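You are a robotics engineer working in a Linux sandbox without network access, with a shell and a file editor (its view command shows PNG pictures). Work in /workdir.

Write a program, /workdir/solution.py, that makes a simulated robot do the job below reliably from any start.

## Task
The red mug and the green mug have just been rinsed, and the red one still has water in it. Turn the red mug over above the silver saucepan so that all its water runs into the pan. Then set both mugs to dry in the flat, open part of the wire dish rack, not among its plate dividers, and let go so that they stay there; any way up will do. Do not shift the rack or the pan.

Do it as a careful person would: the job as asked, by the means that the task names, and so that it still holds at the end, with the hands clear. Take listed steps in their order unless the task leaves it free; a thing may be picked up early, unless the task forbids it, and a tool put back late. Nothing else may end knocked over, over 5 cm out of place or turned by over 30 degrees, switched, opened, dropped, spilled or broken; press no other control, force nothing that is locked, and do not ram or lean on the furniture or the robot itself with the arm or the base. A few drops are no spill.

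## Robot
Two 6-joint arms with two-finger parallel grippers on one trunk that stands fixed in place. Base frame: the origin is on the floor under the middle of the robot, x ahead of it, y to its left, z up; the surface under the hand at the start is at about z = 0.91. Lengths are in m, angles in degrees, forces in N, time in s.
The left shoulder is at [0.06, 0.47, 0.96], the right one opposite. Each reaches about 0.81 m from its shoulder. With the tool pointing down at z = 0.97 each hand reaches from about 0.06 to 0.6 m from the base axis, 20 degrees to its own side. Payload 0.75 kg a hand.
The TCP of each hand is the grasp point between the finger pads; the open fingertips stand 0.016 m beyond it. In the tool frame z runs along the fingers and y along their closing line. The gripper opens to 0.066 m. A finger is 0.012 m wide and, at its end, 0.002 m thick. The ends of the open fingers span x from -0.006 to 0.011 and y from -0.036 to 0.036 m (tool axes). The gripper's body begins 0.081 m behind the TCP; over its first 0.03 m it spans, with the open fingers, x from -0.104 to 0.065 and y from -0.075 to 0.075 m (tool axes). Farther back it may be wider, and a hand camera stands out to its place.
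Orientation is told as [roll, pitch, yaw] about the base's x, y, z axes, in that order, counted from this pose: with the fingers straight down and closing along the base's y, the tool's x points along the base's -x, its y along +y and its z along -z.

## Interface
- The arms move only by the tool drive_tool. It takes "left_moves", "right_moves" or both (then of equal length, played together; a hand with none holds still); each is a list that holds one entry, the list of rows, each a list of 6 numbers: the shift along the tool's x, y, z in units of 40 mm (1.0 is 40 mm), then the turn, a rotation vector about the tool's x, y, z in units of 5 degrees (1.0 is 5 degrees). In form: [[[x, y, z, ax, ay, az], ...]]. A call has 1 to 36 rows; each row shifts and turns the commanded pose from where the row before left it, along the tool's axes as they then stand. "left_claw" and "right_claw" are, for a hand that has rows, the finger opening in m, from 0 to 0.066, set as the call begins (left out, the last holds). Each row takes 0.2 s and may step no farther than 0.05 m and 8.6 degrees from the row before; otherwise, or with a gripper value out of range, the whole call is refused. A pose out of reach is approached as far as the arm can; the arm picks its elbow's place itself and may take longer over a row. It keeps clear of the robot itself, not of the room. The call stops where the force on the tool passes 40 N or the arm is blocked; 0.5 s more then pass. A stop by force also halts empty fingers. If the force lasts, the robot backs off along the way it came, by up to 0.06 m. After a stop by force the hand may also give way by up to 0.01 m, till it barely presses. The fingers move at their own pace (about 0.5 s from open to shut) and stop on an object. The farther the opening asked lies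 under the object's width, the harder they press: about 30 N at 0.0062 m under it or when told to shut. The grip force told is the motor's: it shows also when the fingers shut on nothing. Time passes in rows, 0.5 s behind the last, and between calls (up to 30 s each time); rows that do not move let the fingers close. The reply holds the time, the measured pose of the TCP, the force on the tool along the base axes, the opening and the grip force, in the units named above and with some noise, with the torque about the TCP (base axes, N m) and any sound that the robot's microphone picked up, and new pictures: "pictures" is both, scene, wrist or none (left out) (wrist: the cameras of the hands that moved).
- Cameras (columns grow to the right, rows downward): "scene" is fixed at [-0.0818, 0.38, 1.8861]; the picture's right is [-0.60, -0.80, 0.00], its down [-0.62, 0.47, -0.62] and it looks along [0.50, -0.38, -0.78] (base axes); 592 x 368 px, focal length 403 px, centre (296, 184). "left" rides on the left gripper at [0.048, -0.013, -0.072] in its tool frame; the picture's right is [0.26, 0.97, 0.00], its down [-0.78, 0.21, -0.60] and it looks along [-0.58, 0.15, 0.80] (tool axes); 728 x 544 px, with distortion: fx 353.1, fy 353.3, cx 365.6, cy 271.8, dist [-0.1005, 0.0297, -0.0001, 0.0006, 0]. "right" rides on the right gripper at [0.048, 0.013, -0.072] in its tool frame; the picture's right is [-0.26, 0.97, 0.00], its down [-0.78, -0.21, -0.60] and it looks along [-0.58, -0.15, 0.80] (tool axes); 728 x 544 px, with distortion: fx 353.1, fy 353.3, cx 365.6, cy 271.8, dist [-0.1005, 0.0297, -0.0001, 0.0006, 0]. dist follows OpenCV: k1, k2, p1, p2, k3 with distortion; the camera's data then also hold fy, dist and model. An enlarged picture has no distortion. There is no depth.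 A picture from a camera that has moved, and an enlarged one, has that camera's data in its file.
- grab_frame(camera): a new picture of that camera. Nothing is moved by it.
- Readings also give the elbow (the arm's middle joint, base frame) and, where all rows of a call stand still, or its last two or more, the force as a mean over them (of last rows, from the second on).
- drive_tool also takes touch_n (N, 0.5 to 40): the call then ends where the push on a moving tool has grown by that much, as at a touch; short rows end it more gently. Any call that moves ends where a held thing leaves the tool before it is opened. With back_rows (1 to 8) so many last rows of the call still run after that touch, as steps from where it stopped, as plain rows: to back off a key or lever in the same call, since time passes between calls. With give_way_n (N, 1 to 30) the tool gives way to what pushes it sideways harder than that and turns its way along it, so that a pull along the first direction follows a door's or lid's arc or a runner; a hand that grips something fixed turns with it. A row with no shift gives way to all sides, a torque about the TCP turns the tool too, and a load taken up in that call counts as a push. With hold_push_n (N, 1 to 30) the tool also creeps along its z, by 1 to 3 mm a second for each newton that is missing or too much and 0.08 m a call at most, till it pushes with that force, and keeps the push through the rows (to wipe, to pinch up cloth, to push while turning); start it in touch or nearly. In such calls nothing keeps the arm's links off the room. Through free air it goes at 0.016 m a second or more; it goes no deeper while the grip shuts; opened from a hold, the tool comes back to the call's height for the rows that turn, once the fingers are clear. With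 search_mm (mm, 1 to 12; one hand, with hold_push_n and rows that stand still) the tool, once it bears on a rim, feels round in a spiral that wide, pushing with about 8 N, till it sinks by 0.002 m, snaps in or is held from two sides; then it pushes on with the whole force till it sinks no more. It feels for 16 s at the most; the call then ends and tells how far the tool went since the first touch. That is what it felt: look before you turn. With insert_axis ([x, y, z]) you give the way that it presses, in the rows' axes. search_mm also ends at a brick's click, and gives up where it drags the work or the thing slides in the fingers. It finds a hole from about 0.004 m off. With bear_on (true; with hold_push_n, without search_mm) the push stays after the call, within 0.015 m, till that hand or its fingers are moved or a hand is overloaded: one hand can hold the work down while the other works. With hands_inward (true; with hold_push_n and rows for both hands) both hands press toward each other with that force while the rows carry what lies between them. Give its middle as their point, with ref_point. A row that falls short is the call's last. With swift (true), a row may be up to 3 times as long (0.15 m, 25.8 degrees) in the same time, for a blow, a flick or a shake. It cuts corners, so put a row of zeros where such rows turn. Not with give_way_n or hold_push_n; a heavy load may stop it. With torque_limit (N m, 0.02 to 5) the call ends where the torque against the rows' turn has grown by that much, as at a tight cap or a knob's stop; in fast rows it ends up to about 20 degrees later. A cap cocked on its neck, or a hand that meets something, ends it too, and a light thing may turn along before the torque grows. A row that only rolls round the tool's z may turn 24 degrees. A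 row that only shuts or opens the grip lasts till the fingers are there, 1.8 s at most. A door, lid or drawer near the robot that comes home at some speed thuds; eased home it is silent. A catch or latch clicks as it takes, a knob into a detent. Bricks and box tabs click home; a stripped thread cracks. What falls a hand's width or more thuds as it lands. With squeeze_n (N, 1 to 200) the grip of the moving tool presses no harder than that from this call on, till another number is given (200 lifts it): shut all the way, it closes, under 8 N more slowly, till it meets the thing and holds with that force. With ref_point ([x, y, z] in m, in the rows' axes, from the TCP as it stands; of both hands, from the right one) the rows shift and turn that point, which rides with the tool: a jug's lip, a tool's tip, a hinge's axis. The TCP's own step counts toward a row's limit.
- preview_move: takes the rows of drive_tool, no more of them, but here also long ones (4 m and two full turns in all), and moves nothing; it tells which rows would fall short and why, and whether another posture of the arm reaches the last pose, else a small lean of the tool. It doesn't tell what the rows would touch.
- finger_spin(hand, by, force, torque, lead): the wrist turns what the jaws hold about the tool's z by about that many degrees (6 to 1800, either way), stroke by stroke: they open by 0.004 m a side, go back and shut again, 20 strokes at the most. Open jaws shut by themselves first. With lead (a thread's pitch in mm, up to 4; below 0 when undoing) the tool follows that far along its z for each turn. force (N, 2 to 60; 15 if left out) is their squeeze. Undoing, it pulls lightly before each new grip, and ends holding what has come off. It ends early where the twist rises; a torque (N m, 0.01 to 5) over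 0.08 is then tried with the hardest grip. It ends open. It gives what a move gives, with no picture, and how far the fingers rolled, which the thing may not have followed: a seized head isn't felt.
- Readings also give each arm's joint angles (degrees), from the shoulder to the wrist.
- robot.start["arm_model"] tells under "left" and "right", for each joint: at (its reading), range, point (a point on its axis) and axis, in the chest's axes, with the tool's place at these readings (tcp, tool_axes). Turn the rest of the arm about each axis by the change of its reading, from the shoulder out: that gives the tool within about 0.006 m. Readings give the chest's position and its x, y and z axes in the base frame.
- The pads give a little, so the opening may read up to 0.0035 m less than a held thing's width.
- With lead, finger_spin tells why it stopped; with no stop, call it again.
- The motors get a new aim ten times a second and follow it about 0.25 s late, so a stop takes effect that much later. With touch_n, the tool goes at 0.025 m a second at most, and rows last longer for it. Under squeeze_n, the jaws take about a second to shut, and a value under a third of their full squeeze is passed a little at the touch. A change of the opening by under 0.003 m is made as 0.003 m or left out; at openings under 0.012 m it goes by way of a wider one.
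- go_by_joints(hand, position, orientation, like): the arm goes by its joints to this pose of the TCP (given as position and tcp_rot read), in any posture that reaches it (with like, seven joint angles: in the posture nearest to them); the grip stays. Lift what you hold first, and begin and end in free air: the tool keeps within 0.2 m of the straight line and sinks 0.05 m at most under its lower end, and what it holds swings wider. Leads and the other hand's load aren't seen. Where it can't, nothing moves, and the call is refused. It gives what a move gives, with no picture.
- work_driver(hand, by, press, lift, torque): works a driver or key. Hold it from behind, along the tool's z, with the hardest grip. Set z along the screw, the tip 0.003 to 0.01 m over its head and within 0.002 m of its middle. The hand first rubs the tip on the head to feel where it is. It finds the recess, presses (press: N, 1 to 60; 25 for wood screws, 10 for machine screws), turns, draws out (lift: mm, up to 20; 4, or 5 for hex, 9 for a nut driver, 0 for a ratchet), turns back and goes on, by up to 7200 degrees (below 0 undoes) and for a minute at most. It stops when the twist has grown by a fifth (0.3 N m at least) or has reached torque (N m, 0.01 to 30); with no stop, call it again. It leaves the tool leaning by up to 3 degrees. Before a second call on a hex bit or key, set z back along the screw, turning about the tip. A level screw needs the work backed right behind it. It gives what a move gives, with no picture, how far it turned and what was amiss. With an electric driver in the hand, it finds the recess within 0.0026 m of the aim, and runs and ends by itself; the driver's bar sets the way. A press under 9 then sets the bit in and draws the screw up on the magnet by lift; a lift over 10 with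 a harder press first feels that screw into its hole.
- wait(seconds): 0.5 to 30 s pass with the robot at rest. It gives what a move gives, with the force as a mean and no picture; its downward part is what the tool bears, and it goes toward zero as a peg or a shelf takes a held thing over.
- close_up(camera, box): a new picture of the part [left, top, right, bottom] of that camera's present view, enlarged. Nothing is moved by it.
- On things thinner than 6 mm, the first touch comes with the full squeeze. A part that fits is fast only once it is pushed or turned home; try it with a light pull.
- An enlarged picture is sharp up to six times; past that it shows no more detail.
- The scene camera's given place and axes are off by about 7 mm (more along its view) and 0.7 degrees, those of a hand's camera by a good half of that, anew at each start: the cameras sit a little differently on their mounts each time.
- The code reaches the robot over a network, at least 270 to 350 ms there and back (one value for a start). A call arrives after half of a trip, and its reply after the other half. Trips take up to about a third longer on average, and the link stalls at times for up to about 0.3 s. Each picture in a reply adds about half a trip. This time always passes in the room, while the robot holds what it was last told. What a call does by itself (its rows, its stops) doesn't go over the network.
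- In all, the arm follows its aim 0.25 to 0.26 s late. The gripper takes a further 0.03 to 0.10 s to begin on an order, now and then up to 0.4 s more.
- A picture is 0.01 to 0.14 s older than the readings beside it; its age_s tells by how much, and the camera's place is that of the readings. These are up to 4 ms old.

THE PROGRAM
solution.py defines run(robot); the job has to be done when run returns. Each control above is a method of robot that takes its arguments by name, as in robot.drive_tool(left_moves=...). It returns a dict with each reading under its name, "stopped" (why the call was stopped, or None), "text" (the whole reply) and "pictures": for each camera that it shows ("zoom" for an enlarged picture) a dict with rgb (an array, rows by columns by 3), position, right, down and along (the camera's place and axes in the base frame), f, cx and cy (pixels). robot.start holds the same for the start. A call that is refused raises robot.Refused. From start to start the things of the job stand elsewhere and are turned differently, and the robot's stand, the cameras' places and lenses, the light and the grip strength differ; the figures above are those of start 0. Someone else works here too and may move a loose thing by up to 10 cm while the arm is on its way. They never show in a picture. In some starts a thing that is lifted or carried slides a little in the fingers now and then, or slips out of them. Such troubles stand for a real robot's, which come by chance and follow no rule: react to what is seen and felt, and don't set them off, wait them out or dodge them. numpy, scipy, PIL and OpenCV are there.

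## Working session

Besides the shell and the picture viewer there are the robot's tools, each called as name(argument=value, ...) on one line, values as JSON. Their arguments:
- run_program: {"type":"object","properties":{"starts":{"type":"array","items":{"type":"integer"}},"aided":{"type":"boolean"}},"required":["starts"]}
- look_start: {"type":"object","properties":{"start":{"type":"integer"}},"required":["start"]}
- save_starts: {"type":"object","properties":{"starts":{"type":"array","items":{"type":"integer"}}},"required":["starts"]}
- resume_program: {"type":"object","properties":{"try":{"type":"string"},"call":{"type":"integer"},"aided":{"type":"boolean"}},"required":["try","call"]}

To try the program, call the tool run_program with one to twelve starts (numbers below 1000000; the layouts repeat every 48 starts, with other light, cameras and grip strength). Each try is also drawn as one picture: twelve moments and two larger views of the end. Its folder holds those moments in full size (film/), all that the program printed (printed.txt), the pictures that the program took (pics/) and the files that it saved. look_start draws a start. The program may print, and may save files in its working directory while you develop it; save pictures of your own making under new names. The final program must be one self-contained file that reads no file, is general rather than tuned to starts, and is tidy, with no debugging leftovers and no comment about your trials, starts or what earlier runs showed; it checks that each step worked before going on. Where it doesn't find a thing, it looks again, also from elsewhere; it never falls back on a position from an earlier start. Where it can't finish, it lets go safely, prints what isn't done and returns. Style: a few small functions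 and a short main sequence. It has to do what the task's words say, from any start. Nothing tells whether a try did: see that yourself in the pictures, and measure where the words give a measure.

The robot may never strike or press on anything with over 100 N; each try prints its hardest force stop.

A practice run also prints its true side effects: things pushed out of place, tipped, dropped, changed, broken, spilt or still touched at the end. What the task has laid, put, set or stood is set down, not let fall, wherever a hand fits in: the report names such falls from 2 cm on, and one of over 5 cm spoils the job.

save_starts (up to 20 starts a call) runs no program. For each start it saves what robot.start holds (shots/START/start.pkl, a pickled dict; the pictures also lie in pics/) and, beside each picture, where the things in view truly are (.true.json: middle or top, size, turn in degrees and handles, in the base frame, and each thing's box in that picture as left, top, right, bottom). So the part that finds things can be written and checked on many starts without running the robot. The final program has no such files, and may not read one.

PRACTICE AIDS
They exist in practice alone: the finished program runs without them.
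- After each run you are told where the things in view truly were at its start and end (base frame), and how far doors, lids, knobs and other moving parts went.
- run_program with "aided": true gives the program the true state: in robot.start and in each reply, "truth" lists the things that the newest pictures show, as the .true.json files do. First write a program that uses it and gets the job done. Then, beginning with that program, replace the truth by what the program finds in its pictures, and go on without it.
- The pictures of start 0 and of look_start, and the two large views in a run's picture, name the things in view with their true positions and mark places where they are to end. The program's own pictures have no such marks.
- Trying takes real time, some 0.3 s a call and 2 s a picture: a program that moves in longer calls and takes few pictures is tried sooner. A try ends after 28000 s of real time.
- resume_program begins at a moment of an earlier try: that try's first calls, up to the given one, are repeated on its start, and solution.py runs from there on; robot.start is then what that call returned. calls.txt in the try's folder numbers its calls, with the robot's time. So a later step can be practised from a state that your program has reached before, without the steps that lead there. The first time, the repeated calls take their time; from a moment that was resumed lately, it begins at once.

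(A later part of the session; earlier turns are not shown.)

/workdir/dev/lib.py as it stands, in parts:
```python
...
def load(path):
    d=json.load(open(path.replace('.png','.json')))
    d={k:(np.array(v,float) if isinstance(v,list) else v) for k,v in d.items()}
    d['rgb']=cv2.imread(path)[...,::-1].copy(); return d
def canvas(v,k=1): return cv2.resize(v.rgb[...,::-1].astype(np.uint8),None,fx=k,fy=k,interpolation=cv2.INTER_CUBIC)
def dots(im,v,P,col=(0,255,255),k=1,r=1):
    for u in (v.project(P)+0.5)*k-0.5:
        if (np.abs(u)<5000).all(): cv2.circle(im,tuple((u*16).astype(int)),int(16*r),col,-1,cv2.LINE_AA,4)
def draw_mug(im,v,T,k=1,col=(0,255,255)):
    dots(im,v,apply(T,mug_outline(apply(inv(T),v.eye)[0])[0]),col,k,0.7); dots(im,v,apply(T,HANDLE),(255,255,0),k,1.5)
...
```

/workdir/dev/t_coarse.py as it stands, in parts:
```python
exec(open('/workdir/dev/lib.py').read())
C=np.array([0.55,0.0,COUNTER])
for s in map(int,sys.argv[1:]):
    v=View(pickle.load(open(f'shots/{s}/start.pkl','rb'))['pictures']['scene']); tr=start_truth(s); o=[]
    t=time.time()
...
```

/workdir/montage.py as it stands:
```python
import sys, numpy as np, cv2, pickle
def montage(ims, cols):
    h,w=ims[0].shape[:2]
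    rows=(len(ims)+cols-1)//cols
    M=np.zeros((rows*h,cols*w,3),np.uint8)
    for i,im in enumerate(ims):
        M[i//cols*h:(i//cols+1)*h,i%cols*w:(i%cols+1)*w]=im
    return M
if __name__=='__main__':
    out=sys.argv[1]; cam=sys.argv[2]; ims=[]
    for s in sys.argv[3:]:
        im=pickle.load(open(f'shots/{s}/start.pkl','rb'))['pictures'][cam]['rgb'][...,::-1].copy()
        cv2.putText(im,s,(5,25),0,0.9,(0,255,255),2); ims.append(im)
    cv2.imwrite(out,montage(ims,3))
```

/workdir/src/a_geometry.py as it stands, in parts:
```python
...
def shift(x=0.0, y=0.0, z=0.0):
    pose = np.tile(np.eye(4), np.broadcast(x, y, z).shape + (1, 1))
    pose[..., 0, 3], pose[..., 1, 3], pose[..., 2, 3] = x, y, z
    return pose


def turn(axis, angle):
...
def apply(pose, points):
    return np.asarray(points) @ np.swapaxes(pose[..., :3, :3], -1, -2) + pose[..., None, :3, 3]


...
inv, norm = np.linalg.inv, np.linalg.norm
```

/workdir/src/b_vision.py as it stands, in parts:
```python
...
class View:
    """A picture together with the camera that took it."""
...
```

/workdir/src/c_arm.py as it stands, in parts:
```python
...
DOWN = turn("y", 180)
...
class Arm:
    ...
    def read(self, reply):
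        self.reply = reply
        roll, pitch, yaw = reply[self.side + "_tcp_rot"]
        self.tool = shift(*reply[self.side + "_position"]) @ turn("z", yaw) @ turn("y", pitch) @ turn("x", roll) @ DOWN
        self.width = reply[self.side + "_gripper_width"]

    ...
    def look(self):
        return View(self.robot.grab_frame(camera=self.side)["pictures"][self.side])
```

```bash
cd /workdir; cut -c1-190 runs/007_start12/printed.txt | sed 's/stopped in row.*tool got//' | head -42; python3 - <<'E'
exec(open('/workdir/dev/lib.py').read())
L=pickle.load(open('runs/007_start12/log.pkl','rb'))
ims=[]
for i in (0,1,2,3,4,5):
    tag,pic,F,tool,_=L[i]; v=View(pic); im=canvas(v,0.8); draw_mug(im,v,F,0.8); cv2.putText(im,tag,(5,20),0,0.7,(0,255,255),2); ims.append(im)
cv2.imwrite('v/a.png',montage(ims,3))
E
```

```text
45 0.02 0.014
   far 82 162 vs prior [-1.3  1.7 -4.9 -0.2 -0.3] pos [387. 181. 905.] tilt 0.4 w 0.0402 0.0 lag [-2.6  1.9 -2.2 -0.8 -0.1  0.1] [([0.402, 0.173, 0.957], -1.0, 0)]
   near 84 176 vs prior [ 2.9 -0.6  0.5 -0.6 -0.2] pos [391. 180. 906.] tilt 1.0 w 0.0402 0.0 lag [-2.1 -3.5 -2.6 -0.1 -0.2  0.2] [([0.402, 0.173, 0.957], -1.0, 0)]
   at 46 182 vs prior [ 9.2 -0.2 -5.5  7.  -0.7] pos [389. 181. 901.] tilt 6.3 w 0.0402 0.1 lag [-2.9 -1.  -2.6 -0.1 -0.1  0.4] [([0.402, 0.173, 0.957], -1.0, 0)]
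   grasp err [ 2.4 -3.2 -6.7 -2.8 -5.8  3. ]
   shut 68 179 vs prior [-0.2 -0.4 -1.6  1.7 -1.8] pos [385. 184. 900.] tilt 8.5 w 0.0097 32.1 lag [-2.6 -0.2 -2.2 -0.5 -0.3  0.2] [([0.401, 0.173, 0.959], 0.0, 1)]
   lift 28 175 vs prior [-2.1 -2.7 -3.3  0.5 -4.3] pos [378. 192. 973.] tilt 14.3 w 0.0055 32.4 lag [15.5 -0.3 15.8 -0.5  2.8  0.2] [([0.414, 0.166, 1.034], -11.0, 10)]
   roll 80 194 vs prior [ -5.7  -1.    4.7 -19.5   8.4] pos [364.  93. 995.] tilt 53.1 w 0.0055 32.0 lag [-2.7 11.8 13.8 -2.3 -1.2  1.1] [([0.359, 0.133, 1.015], 56.0, 56)]
   back 32 174 vs prior [-1.9 -2.6 -3.5 -0.9 -5.5] pos [381. 192. 978.] tilt 13.6 w 0.0055 31.8 lag [10.9 -0.9 12.8 -0.6  2.3 -0.2] [([0.415, 0.165, 1.041], -11.0, 11)]
   down False  [-6.1 -0.7 -6.5
45 0.028 0.018
   far 98 187 vs prior [ 1.1 -2.3 -4.3 -2.7  0.4] pos [409. 165. 906.] tilt 2.7 w 0.0402 0.1 lag [ 0.5 -0.5  0.9  0.   0.9  0.2] [([0.418, 0.152, 0.957], -23.0, 0)]
   near 76 178 vs prior [ 2.4 -0.4  1.1  0.5 -0.5] pos [410. 166. 907.] tilt 2.2 w 0.0402 0.1 lag [-0.5  1.3 -5.6  0.1  0.3 -0.2] [([0.418, 0.152, 0.957], -23.0, 0)]
   at 66 171 vs prior [ 3.1 -1.1 -3.4  4.7 -0.4] pos [406. 165. 904.] tilt 2.6 w 0.0406 0.3 lag [-4.9  2.3 -7.4 -0.1 -0.1  0.5] [([0.418, 0.152, 0.957], -23.0, 0)]
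   grasp err [-4.2  0.1 -5.2 -2.1 -4.2  2.6]
   shut 61 179 vs prior [ 1.3 -2.5 -0.9  1.3 -0.6] pos [405. 164. 903.] tilt 4.0 w 0.0137 32.1 lag [-6.2  3.4 -6.9 -0.  -0.2  0.4] [([0.416, 0.15, 0.958], -18.0, 1)]
   lift 24 178 vs prior [ 5.7 -3.3 -6.5 -2.1 -2.7] pos [410. 167. 968.] tilt 7.1 w 0.0055 31.7 lag [13.5  2.5 13.7 -0.2  3.  -0. ] [([0.434, 0.137, 1.033], -39.0, 13)]
   roll 63 195 vs prior [  4.   -2.8   0.1 -16.8   8.2] pos [390.  70. 994.] tilt 55.2 w 0.0055 32.1 lag [-3.7  8.2 10.5 -2.2 -0.8  0.5] [([0.389, 0.11, 1.017], 32.0, 57)]
   back 35 184 vs prior [ 5.7 -1.3 -5.2 -8.5  4.8] pos [421. 155. 975.] tilt 3.5 w 0.0055 32.0 lag [ 8.5  2.1  9.9 -0.4  2.4 -0.7] [([0.434, 0.136, 1.039], -38.0, 14)]
   down False  [-11.9   0.9 -1
30 0.03 0.013
   far 107 213 vs prior [ 1.9 -0.5 -5.4  0.6 -0.6] pos [419. 144. 905.] tilt 0.9 w 0.0398 0.1 lag [ 3.8  3.2  9.7 -0.9  1.7 -0.2] [([0.434, 0.123, 0.957], -49.0, 0)]
   near 106 196 vs prior [ 3.5 -1.5  1.9 -1.3  0.1] pos [425. 142. 906.] tilt 0.8 w 0.0398 0.1 lag [ 4.4  1.1 -5.6 -0.6  0.8 -0.2] [([0.434, 0.123, 0.957], -49.0, 0)]
   at 57 167 vs prior [ 2.4 -1.   0.4  0.4 -0.8] pos [426. 143. 907.] tilt 1.3 w 0.0398 0.1 lag [-4.6 -0.2 -8.  -0.1 -0.3 -0.2] [([0.434, 0.123, 0.957], -49.0, 0)]
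   grasp err [-6.9 -2.2 -3.7  0.9 -1.9 -0.2]
   shut 51 192 vs prior [-1.6 -5.7  3.6 -0.5 -3.2] pos [426. 142. 911.] tilt 4.6 w 0.0062 32.3 lag [-4.   0.8 -7.6 -0.2 -0.3 -0. ] [([0.437, 0.112, 0.959], -64.0, 3)]
   lift 73 196 vs prior [ 6.9 -3.7 -3.7 -0.9  4.1] pos [432. 134. 981.] tilt 2.4 w 0.0059 32.2 lag [ 7.1  0.9 15.3 -0.4  2.6 -0.4] [([0.438, 0.111, 1.033], -64.0, 1)]
   roll 87 198 vs prior [ 6.4 -3.1 -3.9 -1.7  4.8] pos [390.  61. 990.] tilt 41.9 w 0.0059 31.7 lag [-1.9  5.7 12.7 -2.5 -0.9  0.5] [([0.401, 0.091, 1.024], 21.0, 45)]
   back 54 191 vs prior [ 0.9 -0.2 -1.7  0.4  1.8] pos [424. 141. 988.] tilt 4.7 w 0.0059 31.8 lag [ 5.3  1.3 11.9 -0.5  2.4 -0.9] [([0.438, 0.111, 1.036], -64.0, 1)]
   down False  [-4.2  0.2 -8.2
55 0.018 0.017
   far 79 189 vs prior [ 5.6 -2.3 -7.8 -0.5 -0.9] pos [439. 137. 902.] tilt 1.0 w 0.0402 0.1 lag [-0.9  2.2  3.6 -0.6  1.   0. ] [([0.436, 0.11, 0.957], -66.0, 0)]
   near 69 171 vs prior [-0.5 -1.6  3.9 -0.1  0.1] pos [439. 136. 906.] tilt 1.0 w 0.0402 0.0 lag [ 2.2  0.6 -7.2 -0.1  0.6 -0. ] [([0.436, 0.11, 0.957], -66.0, 0)]
   at 34 147 vs prior [-1.8  1.4  1.9 -1.3  0.6] pos [439. 136. 908.] tilt 1.9 w 0.0402 0.1 lag [-6.   1.5 -6.  -0.1  0.1  0.1] [([0.436, 0.11, 0.957], -66.0, 0)]
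   grasp err [-7.9  0.9  4.1  0.2  0.8 -0.1]
   shut 52 153 vs prior [-0.4 -4.2 -0.8  1.  -0.6] pos [437. 133. 907.] tilt 1.2 w 0.0097 31.2 lag [-7.8  1.8 -6.  -0.1 -0.5 -0.3] [([0.438, 0.102, 0.959], -75.0, 2)]
   lift 25 151 vs prior [ 3.6  1.4 -8.7  3.8  2.6] pos [431. 134. 967.] tilt 5.4 w 0.0055 32.6 lag [18.6  1.7 12.8 -0.2  2.9 -0.1] [([0.45, 0.097, 1.029], -88.0, 11)]
   roll 26 127 vs prior [-8.9  8.2  0.1 -7.8  1.5] pos [ 387.   19. 1031.] tilt 68.5 w 0.0051 31.6 lag [-3.8 10.6 10.1 -2.1 -0.9  0.5] [([0.422, 0.056, 1.039], -4.0, 68)]
   back 21 152 vs prior [  9.9   1.2 -13.6   8.8   5. ] pos [430. 128. 972.] tilt 10.4 w 0.0051 31.8 lag [10.8  1.3  9.  -0.4  2.2 -0.5] [([0.453, 0.096, 1.038], -88.0, 13)]
   down False  [-12.   -0.2  -
45 0.02 0.006
   far 102 213 vs prior [ 25.7 -13.4  -9.2   1.3  -0.8] pos [457. 111. 901.] tilt 1.5 w 0.0402 0.0 lag [-4.9  2.1  5.5 -0.4  1.  -0.5] [([0.456, 0.084, 0.957], -95.0, 0)]
```

View /workdir/v/a.png

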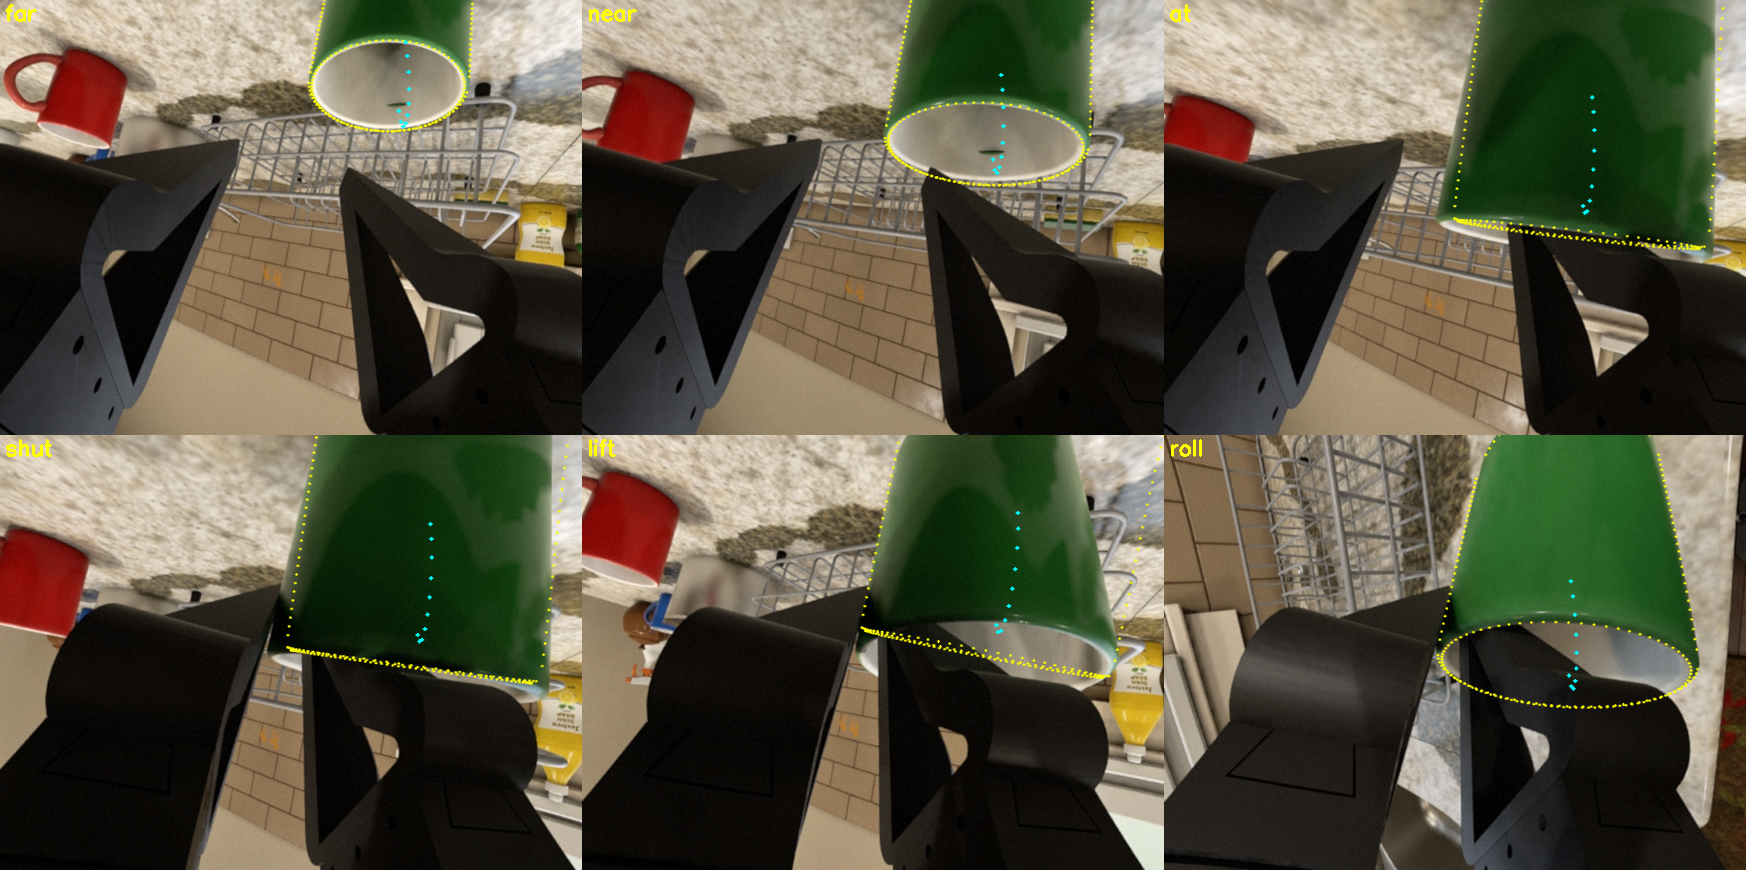

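```bash
cd /workdir; python3 - <<'E'
exec(open('/workdir/dev/lib.py').read())
ims=[]
for side in('left','right'):
    acc=[]
    for s in range(60):
        st=pickle.load(open(f'shots/{s}/start.pkl','rb')); p=st['pictures'][side]; v=View(p)
        acc.append((v.rgb.max(2)<60)*1.0)
        if s<4:
            r,pp,y=st[side+'_tcp_rot']; tool=shift(*st[side+'_position'])@turn('z',y)@turn('y',pp)@turn('x',r)@DOWN
            print(side,s,apply(inv(tool),v.eye)[0]*1000,v.focal,v.middle,v.dist,(v.axes@tool[:3,:3]).ravel())
    im=(np.mean(acc,0)*255).astype(np.uint8)[...,None].repeat(3,2)
    dots(im,v,apply(tool,[[x,y,0.016] for x in(-0.003,0.008) for y in(-0.033,0.033,-0.035,0.035)]),(0,0,255),r=1.5) if 0 else None
    st=pickle.load(open(f'shots/3/start.pkl','rb')); v=View(st['pictures'][side])
    dots(im,v,apply(tool,[[x,y,0.016] for x in(-0.003,0.008) for y in(-0.033,0.033,-0.035,0.035)]),(0,0,255),r=1.5)
    ims.append(im)
cv2.imwrite('v/a.png',montage(ims,2))
E
```

```text
left 0 [ 48.452 -12.4   -72.131] [353.1 353.3] [365.1 271.3] [-0.101  0.03  -0.     0.001  0.   ] [ 0.256  0.967 -0.001 -0.777  0.205 -0.596 -0.575  0.154  0.803]
left 1 [ 48.359 -12.69  -72.803] [353.1 353.3] [365.1 271.3] [-0.101  0.03  -0.     0.001  0.   ] [ 0.255  0.967  0.    -0.776  0.205 -0.596 -0.577  0.152  0.803]
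left 2 [ 48.312 -12.71  -72.359] [353.1 353.3] [365.1 271.3] [-0.101  0.03  -0.     0.001  0.   ] [ 0.258  0.966 -0.    -0.774  0.207 -0.598 -0.578  0.155  0.802]
left 3 [ 48.206 -12.7   -72.265] [353.1 353.3] [365.1 271.3] [-0.101  0.03  -0.     0.001  0.   ] [ 0.254  0.967  0.001 -0.775  0.204 -0.597 -0.578  0.151  0.802]
right 0 [ 47.86   12.356 -72.872] [353.1 353.3] [365.1 271.3] [-0.101  0.03  -0.     0.001  0.   ] [-0.256  0.967 -0.001 -0.776 -0.206 -0.596 -0.576 -0.152  0.803]
right 1 [ 48.504  12.244 -73.026] [353.1 353.3] [365.1 271.3] [-0.101  0.03  -0.     0.001  0.   ] [-0.257  0.966  0.001 -0.776 -0.206 -0.596 -0.576 -0.154  0.803]
right 2 [ 47.498  12.163 -73.014] [353.1 353.3] [365.1 271.3] [-0.101  0.03  -0.     0.001  0.   ] [-0.254  0.967 -0.    -0.775 -0.204 -0.598 -0.578 -0.152  0.802]
right 3 [ 48.307  13.871 -73.   ] [353.1 353.3] [365.1 271.3] [-0.101  0.03  -0.     0.001  0.   ] [-0.257  0.966  0.001 -0.775 -0.206 -0.598 -0.578 -0.154  0.802]
```

View /workdir/v/a.png

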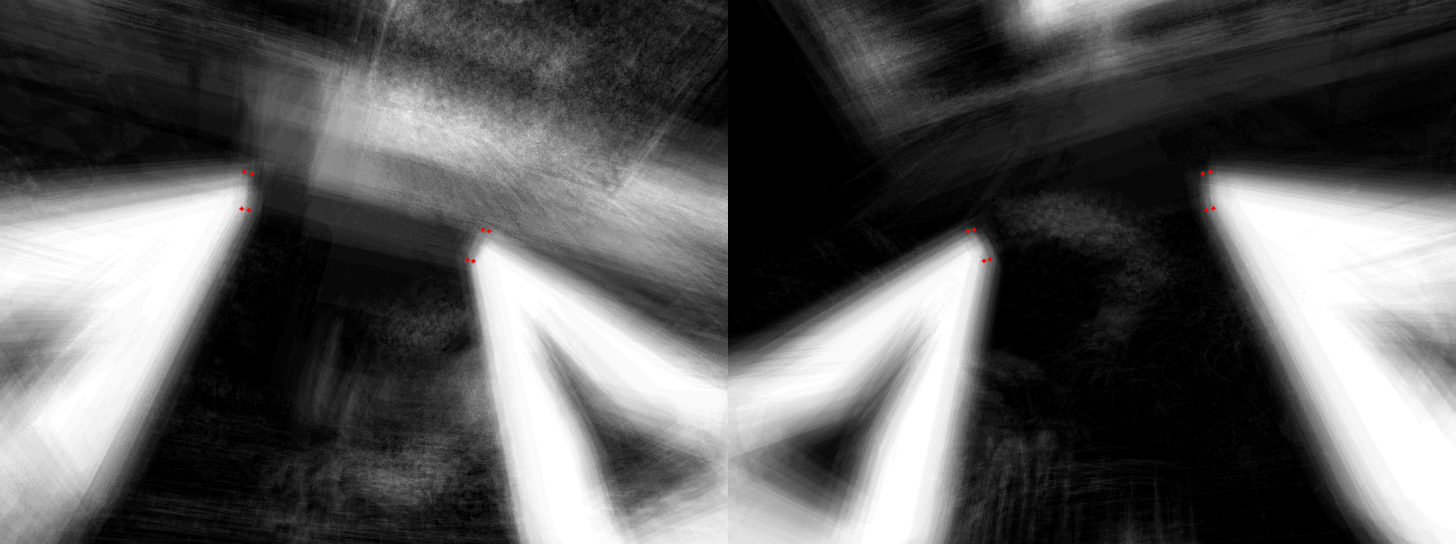

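```bash
cd /workdir; ls . src dev runs; cat src/a_geometry.py src/c_arm.py
```

```text
.:
dev
montage.py
pics
runs
shots
solution.py
src
start0
v

dev:
base.py
exp_grip.py
kin0.py
lib.py
rackfit.pkl
t_coarse.py
t_rack.py
t_rack2.py
t_ridge.py
viz.py

runs:
004_start0
005_start11
006_start10
006_start14
006_start17
006_start18
006_start19
006_start2
006_start27
006_start31
006_start4
006_start46
006_start6
006_start9
007_start12

src:
a_geometry.py
b_vision.py
c_arm.py
"""Empty the red mug into the saucepan, then stand the red and the green mug in the dish rack.

Poses are 4 x 4 matrices in the base frame; lengths are in metres and angles in degrees.
"""
from itertools import product

import cv2
import numpy as np
from scipy.ndimage import map_coordinates
from scipy.spatial.transform import Rotation

COUNTER = 0.91
MUG_R, MUG_H, MUG_WALL = 0.039, 0.095, 0.004
PAN_R, PAN_H = 0.09, 0.105
RACK_FLOOR, RACK_FLAT = 0.024, -0.08


# ---------------------------------------------------------------- geometry

def shift(x=0.0, y=0.0, z=0.0):
    pose = np.tile(np.eye(4), np.broadcast(x, y, z).shape + (1, 1))
    pose[..., 0, 3], pose[..., 1, 3], pose[..., 2, 3] = x, y, z
    return pose


def turn(axis, angle):
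    i, j = {"x": (1, 2), "y": (2, 0), "z": (0, 1)}[axis]
    angle = np.radians(angle)
    pose = np.tile(np.eye(4), np.shape(angle) + (1, 1))
    pose[..., i, i] = pose[..., j, j] = np.cos(angle)
    pose[..., j, i], pose[..., i, j] = np.sin(angle), -np.sin(angle)
    return pose


def twist(step):
    """The pose for a shift and a rotation vector in radians."""
    pose = shift(*step[:3])
    pose[:3, :3] = Rotation.from_rotvec(step[3:]).as_matrix()
    return pose


def untwist(pose):
    return np.r_[pose[:3, 3], Rotation.from_matrix(pose[:3, :3]).as_rotvec()]


def apply(pose, points):
    return np.asarray(points) @ np.swapaxes(pose[..., :3, :3], -1, -2) + pose[..., None, :3, 3]


def heading(pose):
    return np.degrees(np.arctan2(pose[..., 1, 0], pose[..., 0, 0]))


def tilt(pose):
    return np.degrees(np.arccos(np.clip(pose[..., 2, 2], -1, 1)))


def upright(x, y, yaw=0.0, z=COUNTER):
    return shift(x, y, z) @ turn("z", yaw)


def wrap(angle):
    return (angle + 180) % 360 - 180


def ring(radius, z, angles):
    angles = np.radians(angles)
    return np.stack(np.broadcast_arrays(radius * np.cos(angles), radius * np.sin(angles), z), -1)


def segment(a, b, spacing):
    return np.linspace(a, b, int(np.linalg.norm(np.subtract(b, a)) / spacing) + 2)


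inv, norm = np.linalg.inv, np.linalg.norm


# ---------------------------------------------------------------- arms
# Joints: base yaw, upper arm and forearm from the vertical, forearm roll, wrist bend, tool roll.

UPPER_ARM, FOREARM, HAND = 0.3059, 0.300, 0.1997
DOWN = turn("y", 180)
ROW_SHIFT, ROW_TURN = 0.04, np.radians(5)


def forward(shoulder, joints):
    yaw, upper, fore, roll, bend, spin = np.moveaxis(joints, -1, 0)
    elbow = shift(*shoulder) @ turn("z", yaw) @ turn("y", upper) @ shift(z=UPPER_ARM) @ turn("y", fore - upper)
    return elbow @ shift(z=FOREARM) @ turn("z", roll) @ turn("y", bend) @ turn("z", spin) @ shift(z=HAND)


def inverse(shoulder, tool):
    """Joints for tool poses, and how far each is from the nearest limit (below 0: out of reach)."""
    x, y, z = np.moveaxis(tool[..., :3, 3] - HAND * tool[..., :3, 2] - shoulder, -1, 0)
    out, far = np.hypot(x, y), np.sqrt(x * x + y * y + z * z)

    def corner(a, b, opposite):
        return np.degrees(np.arccos(np.clip((a * a + b * b - opposite ** 2) / (2 * a * b), -1, 1)))

    yaw = np.degrees(np.arctan2(y, x))
    upper = np.degrees(np.arctan2(out, z)) - corner(UPPER_ARM, far, FOREARM)
    elbow = 180 - corner(UPPER_ARM, FOREARM, far)
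    wrist = turn("y", -upper - elbow) @ turn("z", -yaw) @ tool
    roll = np.degrees(np.arctan2(wrist[..., 1, 2], wrist[..., 0, 2]))
    spin = np.degrees(np.arctan2(wrist[..., 2, 1], -wrist[..., 2, 0]))
    bend = tilt(wrist)
    room = np.min([110 - np.abs(yaw), upper + 35, 78 - upper, elbow - 8, 140 - elbow,
                   172 - np.abs(roll), 172 - np.abs(spin), bend - 10, 124 - bend], 0)
    return np.stack([yaw, upper, upper + elbow, roll, bend, spin], -1), room


def between(a, b, metres, degrees):
    """Poses from a (left out) straight to b, in steps no longer than these."""
    step = untwist(inv(a) @ b)
    count = max(1, int(np.ceil(max(norm(step[:3]) / metres, np.degrees(norm(step[3:])) / degrees))))
    return [a @ twist(step * (i + 1) / count) for i in range(count)]


class Arm:
    def __init__(self, robot, side):
        self.robot, self.side = robot, side
        self.shoulder = np.add(robot.start["arm_model"][side]["point"][1], robot.start["chest position"])
        self.read(robot.start)
        self.aim = self.tool

    def read(self, reply):
        self.reply = reply
        roll, pitch, yaw = reply[self.side + "_tcp_rot"]
        self.tool = shift(*reply[self.side + "_position"]) @ turn("z", yaw) @ turn("y", pitch) @ turn("x", roll) @ DOWN
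        self.width = reply[self.side + "_gripper_width"]

    def follow(self, poses, metres=0.03, degrees=6.0, claw=None, **options):
        """Drive through the poses. False if the arm was stopped or fell short on the way."""
        path = [self.aim]
        for pose in poses:
            path += between(path[-1], pose, metres, degrees)
        rows = [(untwist(inv(a) @ b) / np.repeat([ROW_SHIFT, ROW_TURN], 3)).tolist() for a, b in zip(path, path[1:])]
        if claw is not None:
            options[self.side + "_claw"] = claw
        for first in range(0, len(rows), 36):
            self.read(self.robot.drive_tool(**{self.side + "_moves": [rows[first:first + 36]]}, **options))
            if self.reply["stopped"] or "out of reach" in self.reply["text"]:
                self.aim = self.tool
                return False
        self.aim = path[-1]
        return True

    def swing(self, target, **options):
        a, b = inverse(self.shoulder, np.array([self.aim, target]))[0]
        return self.follow(forward(self.shoulder, np.linspace(a, b, int(np.abs(b - a).max() / 5) + 2)[1:]), **options)

    def look(self):
        return View(self.robot.grab_frame(camera=self.side)["pictures"][self.side])
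```

```bash
cd /workdir; cat src/b_vision.py
```

```text
# ---------------------------------------------------------------- pictures

class View:
    """A picture together with the camera that took it."""

    def __init__(self, picture):
        self.rgb = picture["rgb"].astype(np.float32)
        self.eye = np.array(picture["position"])
        self.axes = np.array([picture["right"], picture["down"], picture["along"]])
        self.focal = np.array([picture["f"], picture.get("fy", picture["f"])])
        self.middle = np.array([picture["cx"], picture["cy"]]) - 0.5
        self.dist = picture.get("dist", np.zeros(5))

    def project(self, points):
        ray = (points - self.eye) @ self.axes.T
        flat = ray[..., :2] / np.maximum(ray[..., 2:], 1e-3)
        r2 = np.minimum((flat ** 2).sum(-1, keepdims=True), 4)
        return self.middle + self.focal * flat * (1 + self.dist[0] * r2 + self.dist[1] * r2 ** 2)

    def shows(self, points):
        pixels = self.project(points)
        return ((pixels >= 0) & (pixels < self.rgb.shape[1::-1])).all(-1)

    def sample(self, image, points):
        return lookup(image, self.project(points))

    def scale(self, point):
        """Pixels per metre at that point."""
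        return self.focal[0] / norm(point - self.eye)


def lookup(image, pixels):
    return map_coordinates(image, [pixels[..., 1], pixels[..., 0]], order=1)


def blur(image, sigma):
    return cv2.GaussianBlur(image, (0, 0), sigma)


def floor_grid(around, span, step):
    """Points at the height of `around`, rows along y and columns along x."""
    offsets = np.arange(-span, span + step / 2, step)
    return around + np.stack(np.broadcast_arrays(offsets, offsets[:, None], 0.0), -1)


def fit_outline(view, respond, outline, pose, slack, reaches):
    """Move `pose` till its outline lies on the picture's features.

    outline(eye) gives points, their tangents and a point on the inner side of each, in the thing's
    frame; respond(pixels) rates the pixels of short lines across the outline; slack is how far the
    pose is expected to be off (x, y, z, then degrees about them). Returns the pose, and the numbers
    of outline points that were matched and that lie in the picture.
    """
    prior, weight = pose, 1 / np.r_[slack[:3], np.radians(slack[3:])] ** 2
    for reach in reaches:
        points, tangents, inner = outline(apply(inv(pose), view.eye)[0])
        seen = view.shows(apply(pose, points))
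        points, tangents, inner = points[seen], tangents[seen], inner[seen]
        if len(points) < 10:
            return prior, 0, len(points)
        pixels = view.project(apply(pose, points))
        along = view.project(apply(pose, points + 1e-4 * tangents)) - pixels
        across = along[:, ::-1] * [1, -1] / (norm(along, axis=1, keepdims=True) + 1e-9)
        across *= np.where(((view.project(apply(pose, inner)) - pixels) * across).sum(1) < 0, -1, 1)[:, None]
        steps = np.arange(-reach, reach + 0.1, 0.25)
        response = respond(pixels[:, None] + steps[:, None] * across[:, None], across[:, None])
        best = (response * (1 - 0.3 * (steps / reach) ** 2)).argmax(1)
        offset, strength = steps[best], np.clip(response[np.arange(len(best)), best], 0, 1)
        strength = strength * (np.abs(offset) < reach) * (strength > 0.3)
        slopes = np.stack([((view.project(apply(pose @ twist(1e-5 * axis), points)) - pixels) * across).sum(1) / 1e-5
                           for axis in np.eye(6)], 1)
        step, drift = np.zeros(6), untwist(inv(prior) @ pose)
        for width in np.geomspace(reach, max(reach / 4, 0.7), 5):
            trust = 0.1 * strength / (1 + ((offset - slopes @ step) / width) ** 2) ** 2
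            step = np.linalg.solve(slopes.T * trust @ slopes + np.diag(weight), slopes.T @ (trust * offset) - weight * drift)
        pose = pose @ twist(step)
    return pose, int(((strength > 0) & (np.abs(offset - slopes @ step) < 1.5)).sum()), len(points)


def onto_plane(view, pose, height, level):
    """Slide a pose along the line of sight till it stands on `level`; `height` is its best seen height."""
    ray = apply(pose, [0, 0, height])[0] - view.eye
    x, y, _ = view.eye + ray * (level + height - view.eye[2]) / ray[2]
    return upright(x, y, heading(pose), level)


# ---------------------------------------------------------------- mugs

HANDLE = np.array([[0.040, 0, 0.079], [0.050, 0, 0.081], [0.060, 0, 0.079], [0.068, 0, 0.072], [0.072, 0, 0.063],
                   [0.072, 0, 0.053], [0.068, 0, 0.043], [0.060, 0, 0.034], [0.050, 0, 0.028], [0.040, 0, 0.025]])
LIP_R, LIP_Z, FOOT_R, FOOT_Z = 0.0372, 0.0948, 0.038, 0.004


def glaze(view, colour):
    """How much each pixel looks like the mug's outside, from 0 to 1."""
    r, g, b = np.moveaxis(blur(view.rgb, 0.7), 2, 0)
    if colour == "red":
        return np.clip(((r - np.maximum(g, b)) / (r + g + 25) - 0.10) / 0.22, 0, 1)
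    return np.clip(((g - np.maximum(r, b)) / (r + g + 25) + 0.01) / 0.11, 0, 1)


def mug_outline(eye):
    facing = np.degrees(np.arctan2(eye[1], eye[0]))
    half = np.degrees(np.arccos(min(1, MUG_R / np.hypot(*eye[:2]))))
    curves = []
    for radius, z, angles, inward in (
            (LIP_R, LIP_Z, np.arange(0, 360, 4), (0.002, 0)),
            (MUG_R - 0.0003, MUG_H - 0.001, np.arange(half + 5, 355 - half, 5), (-0.002, 0)),
            (FOOT_R, FOOT_Z, np.arange(8 - half, half - 8, 5), (0, 0.005))):
        angles = angles + facing
        curves.append([ring(radius, z, angles), ring(1, 0, angles + 90), ring(radius + inward[0], z + inward[1], angles)])
    heights = np.linspace(0.01, MUG_H - 0.005, 28)
    for angle in (facing - half, facing + half) if half > 20 else ():
        curves.append([ring(MUG_R, heights, angle), ring(0, 1 + 0 * heights, angle), ring(MUG_R - 0.005, heights, angle)])
    return [np.vstack(part) for part in zip(*curves)]


def fit_mug(view, colour, pose, slack):
    image = glaze(view, colour)
    scale = view.scale(apply(pose, [0, 0, MUG_H])[0])

    def respond(pixels, across):
        return (lookup(image, pixels + across) - lookup(image, pixels - across)) / 0.6

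    reaches = [max(2.5, scale * metres) for metres in (0.008, 0.006, 0.004, 0.003, 0.002, 0.0015, 0.001, 0.001)]
    return fit_outline(view, respond, mug_outline, pose, slack, reaches)


def search_mug(view, colour, around, span):
    """The most mug-like place near `around`: a coloured wall under a pale opening. Returns pose and score."""
    image, light = glaze(view, colour), view.rgb.min(2)
    grid = floor_grid(around, span, 0.005).reshape(-1, 3)
    toward = view.eye - grid
    poses = shift(*grid.T) @ turn("z", np.degrees(np.arctan2(toward[:, 1], toward[:, 0])))
    wall = np.vstack([ring(MUG_R, z, np.arange(-50, 51, 25)) for z in (0.03, 0.055, 0.075, 0.088)])
    opening = ring(0.024, MUG_H, np.arange(0, 360, 45))
    beside = np.vstack([ring(MUG_R + 0.012, z, [-90, 90]) for z in (0.04, 0.065, 0.09)])
    wall, opening, beside = (apply(poses, part) for part in (wall, opening, beside))
    coloured = view.sample(image, wall).sum(1) / np.maximum(view.shows(wall).sum(1), 12)
    pale = (np.clip(view.sample(light, opening) / 50, 0, 1) * (1 - view.sample(image, opening))).mean(1)
    score = coloured * pale * (1 - view.sample(image, beside).mean(1))
    return shift(*grid[score.argmax()]), score.max()


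def aim_handle(view, colour, pose, known=None):
    """Turn a mug's pose about its axis so that x points to the handle. Returns the pose and the evidence for it."""
    image, lit = glaze(view, colour), (view.rgb.max(2) > 45).astype(np.float32)
    yaws = np.arange(0, 360, 2.0)
    bar = np.vstack([segment(a, b, 0.004) + [0, side, 0] for a, b in zip(HANDLE, HANDLE[1:]) for side in (-0.004, 0.004)])
    points = apply(turn("z", yaws), bar)
    sight = apply(inv(pose), view.eye)[0] - points
    free = np.ones(points.shape[:2], bool)
    for z in np.linspace(0, MUG_H, 20):
        crossing = points + sight * (z - points[..., 2:]) / sight[..., 2:]
        free &= np.hypot(crossing[..., 0], crossing[..., 1]) > MUG_R + 0.002
    points = apply(pose, points.reshape(-1, 3)).reshape(points.shape)
    coloured = view.sample(image, points)
    score = ((coloured - 0.4 * np.maximum(coloured, view.sample(lit, points))) * free).mean(1)
    score = np.convolve(np.r_[score[-2:], score, score[:2]], np.ones(5) / 5, "valid")
    if known is not None:
        score = score + 0.02 * np.cos(np.radians(yaws + heading(pose) - known))
    return pose @ turn("z", yaws[score.argmax()]), score.max()


# ---------------------------------------------------------------- saucepan

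PAN_HANDLE = segment([0.10, 0, 0.098], [0.25, 0, 0.128], 0.01)


def edge_field(view, sigma):
    """Brightness gradient, scaled so that a clear edge has length 1."""
    light = blur(np.log(view.rgb.mean(2) + 15), sigma)
    gy, gx = np.gradient(light * sigma / 0.06)
    size = np.sqrt(1 + gx ** 2 + gy ** 2)
    return gx / size, gy / size


def edge_match(view, field, points, tangents):
    """From 1 where the picture has an edge along the tangent to -1 where it has one across it."""
    pixels = view.project(points)
    along = view.project(points + 1e-3 * tangents) - pixels
    along /= norm(along, axis=-1, keepdims=True) + 1e-9
    gx, gy = (lookup(part, pixels) for part in field)
    return (gx * along[..., 1] - gy * along[..., 0]) ** 2 - (gx * along[..., 0] + gy * along[..., 1]) ** 2


def search_pan(view, around, span):
    """The place near `around` where a colourless round rim of the pan's size shows best."""
    field = edge_field(view, max(0.8, 0.002 * view.scale(around)))
    angles = np.arange(0, 360, 7.5)
    grid = floor_grid(around, span, 0.005).reshape(-1, 1, 3)
    rim = edge_match(view, field, grid + ring(PAN_R - 0.001, PAN_H, angles), ring(1, 0, angles + 90))
    chroma = (view.rgb.max(2) - view.rgb.min(2)) / (view.rgb.max(2) + 20)
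    tinted = view.sample(chroma, grid + ring(0.06, PAN_H, angles[::4])).mean(1)
    score = rim.mean(1) - np.maximum(tinted - 0.25, 0)
    return shift(*grid[score.argmax(), 0]), score.max()


def fit_pan(view, pose, slack):
    scale = view.scale(pose[:3, 3])
    gx, gy = edge_field(view, max(0.8, 0.0012 * scale))
    angles = np.arange(0, 360, 3)
    rim = ring(PAN_R - 0.001, PAN_H, angles), ring(1, 0, angles + 90), ring(0.08, PAN_H, angles)

    def respond(pixels, across):
        return (lookup(gx, pixels) * across[..., 0] + lookup(gy, pixels) * across[..., 1]) ** 2

    return fit_outline(view, respond, lambda eye: rim, pose, slack, [max(2.5, scale * m) for m in (0.008, 0.005, 0.004, 0.003)])


def aim_pan_handle(view, pose):
    field = edge_field(view, max(0.8, 0.002 * view.scale(pose[:3, 3])))
    poses = pose @ turn("z", np.arange(0, 360, 1.0))
    sides = [np.max([edge_match(view, field, apply(poses, PAN_HANDLE + [0, side * half, 0]), poses[:, None, :3, 0])
                     for half in (0.007, 0.01)], 0).mean(1) for side in (-1, 1)]
    return poses[(sides[0] + sides[1] + np.minimum(*sides)).argmax()]


# ---------------------------------------------------------------- dish rack
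# Its frame: x along the long side, y from the flat part toward the plate dividers.

def rack_wires():
    wires = []
    for x, y, z in ((0.206, 0.1565, 0.122), (0.204, 0.1555, 0.0735), (0.200, 0.151, 0.022)):
        wires += [([0.025 - x, s * y, z], [x - 0.025, s * y, z]) for s in (-1, 1)]
        wires += [([s * x, 0.025 - y, z], [s * x, y - 0.025, z]) for s in (-1, 1)]
    wires += [([x, -0.135, 0.022], [x, 0.135, 0.022]) for x in (*np.linspace(-0.1735, 0.0945, 10), 0.144, 0.1735)]
    wires += [([-0.19, y, 0.0195], [0.19, y, 0.0195]) for y in (-0.0875, -0.003, 0.0995)]
    wires += [([x, 0.012, 0.097], [x, 0.088, 0.097]) for x in np.linspace(-0.167, 0.101, 10)]
    return np.array(wires)


def wire_points(spacing):
    runs = [segment(a, b, spacing) for a, b in rack_wires()]
    return np.vstack(runs), np.vstack([np.tile((run[-1] - run[0]) / norm(run[-1] - run[0]), (len(run), 1)) for run in runs])


def wire_field(view, near):
    """Thin lines that are greyer than the warm counter around them, from -1 to 1."""
    sigma = max(0.7, 0.0015 * view.scale(near))
    cool = (view.rgb[..., 2] - view.rgb[..., 0]) / (view.rgb[..., 2] + view.rgb[..., 0] + 20)
    line = blur(cool, sigma) - blur(cool, 2.5 * sigma)
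    return np.tanh(line / np.sqrt(blur(line ** 2, 6 * sigma) + 0.003 ** 2))


def search_rack(view, around, span, yaws):
    """Match the wires, layer by layer, at every place near `around` and every yaw. Returns pose and score."""
    step, margin = 0.003, 88
    image, points = wire_field(view, around), wire_points(step)[0]
    grid = floor_grid(around, span + margin * step, step)
    layers = np.round(points[:, 2] / 0.01)
    plans = {layer: view.sample(image, grid + [0, 0, points[layers == layer, 2].mean()]) for layer in set(layers)}
    best = -1, None
    for yaw in yaws:
        cells = np.round(apply(turn("z", yaw), points) / step).astype(int) + margin
        score = 0
        for layer, plan in plans.items():
            stencil = np.zeros((2 * margin + 1,) * 2, np.float32)
            stencil[cells[layers == layer, 1], cells[layers == layer, 0]] = 1 / len(points)
            score = score + cv2.matchTemplate(plan, stencil, cv2.TM_CCORR)
        if score.max() > best[0]:
            x, y, z = grid[margin:, margin:][np.unravel_index(score.argmax(), score.shape)]
            best = score.max(), upright(x, y, yaw, z)
    return best[1], best[0]


def fit_rack(view, pose, slack):
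    image, (points, tangents) = wire_field(view, pose[:3, 3]), wire_points(0.006)
    reaches = [max(2, view.scale(pose[:3, 3]) * metres) for metres in (0.006, 0.005, 0.004, 0.003, 0.003)]
    return fit_outline(view, lambda pixels, _: lookup(image, pixels), lambda eye: (points, tangents, points), pose, slack, reaches)
```

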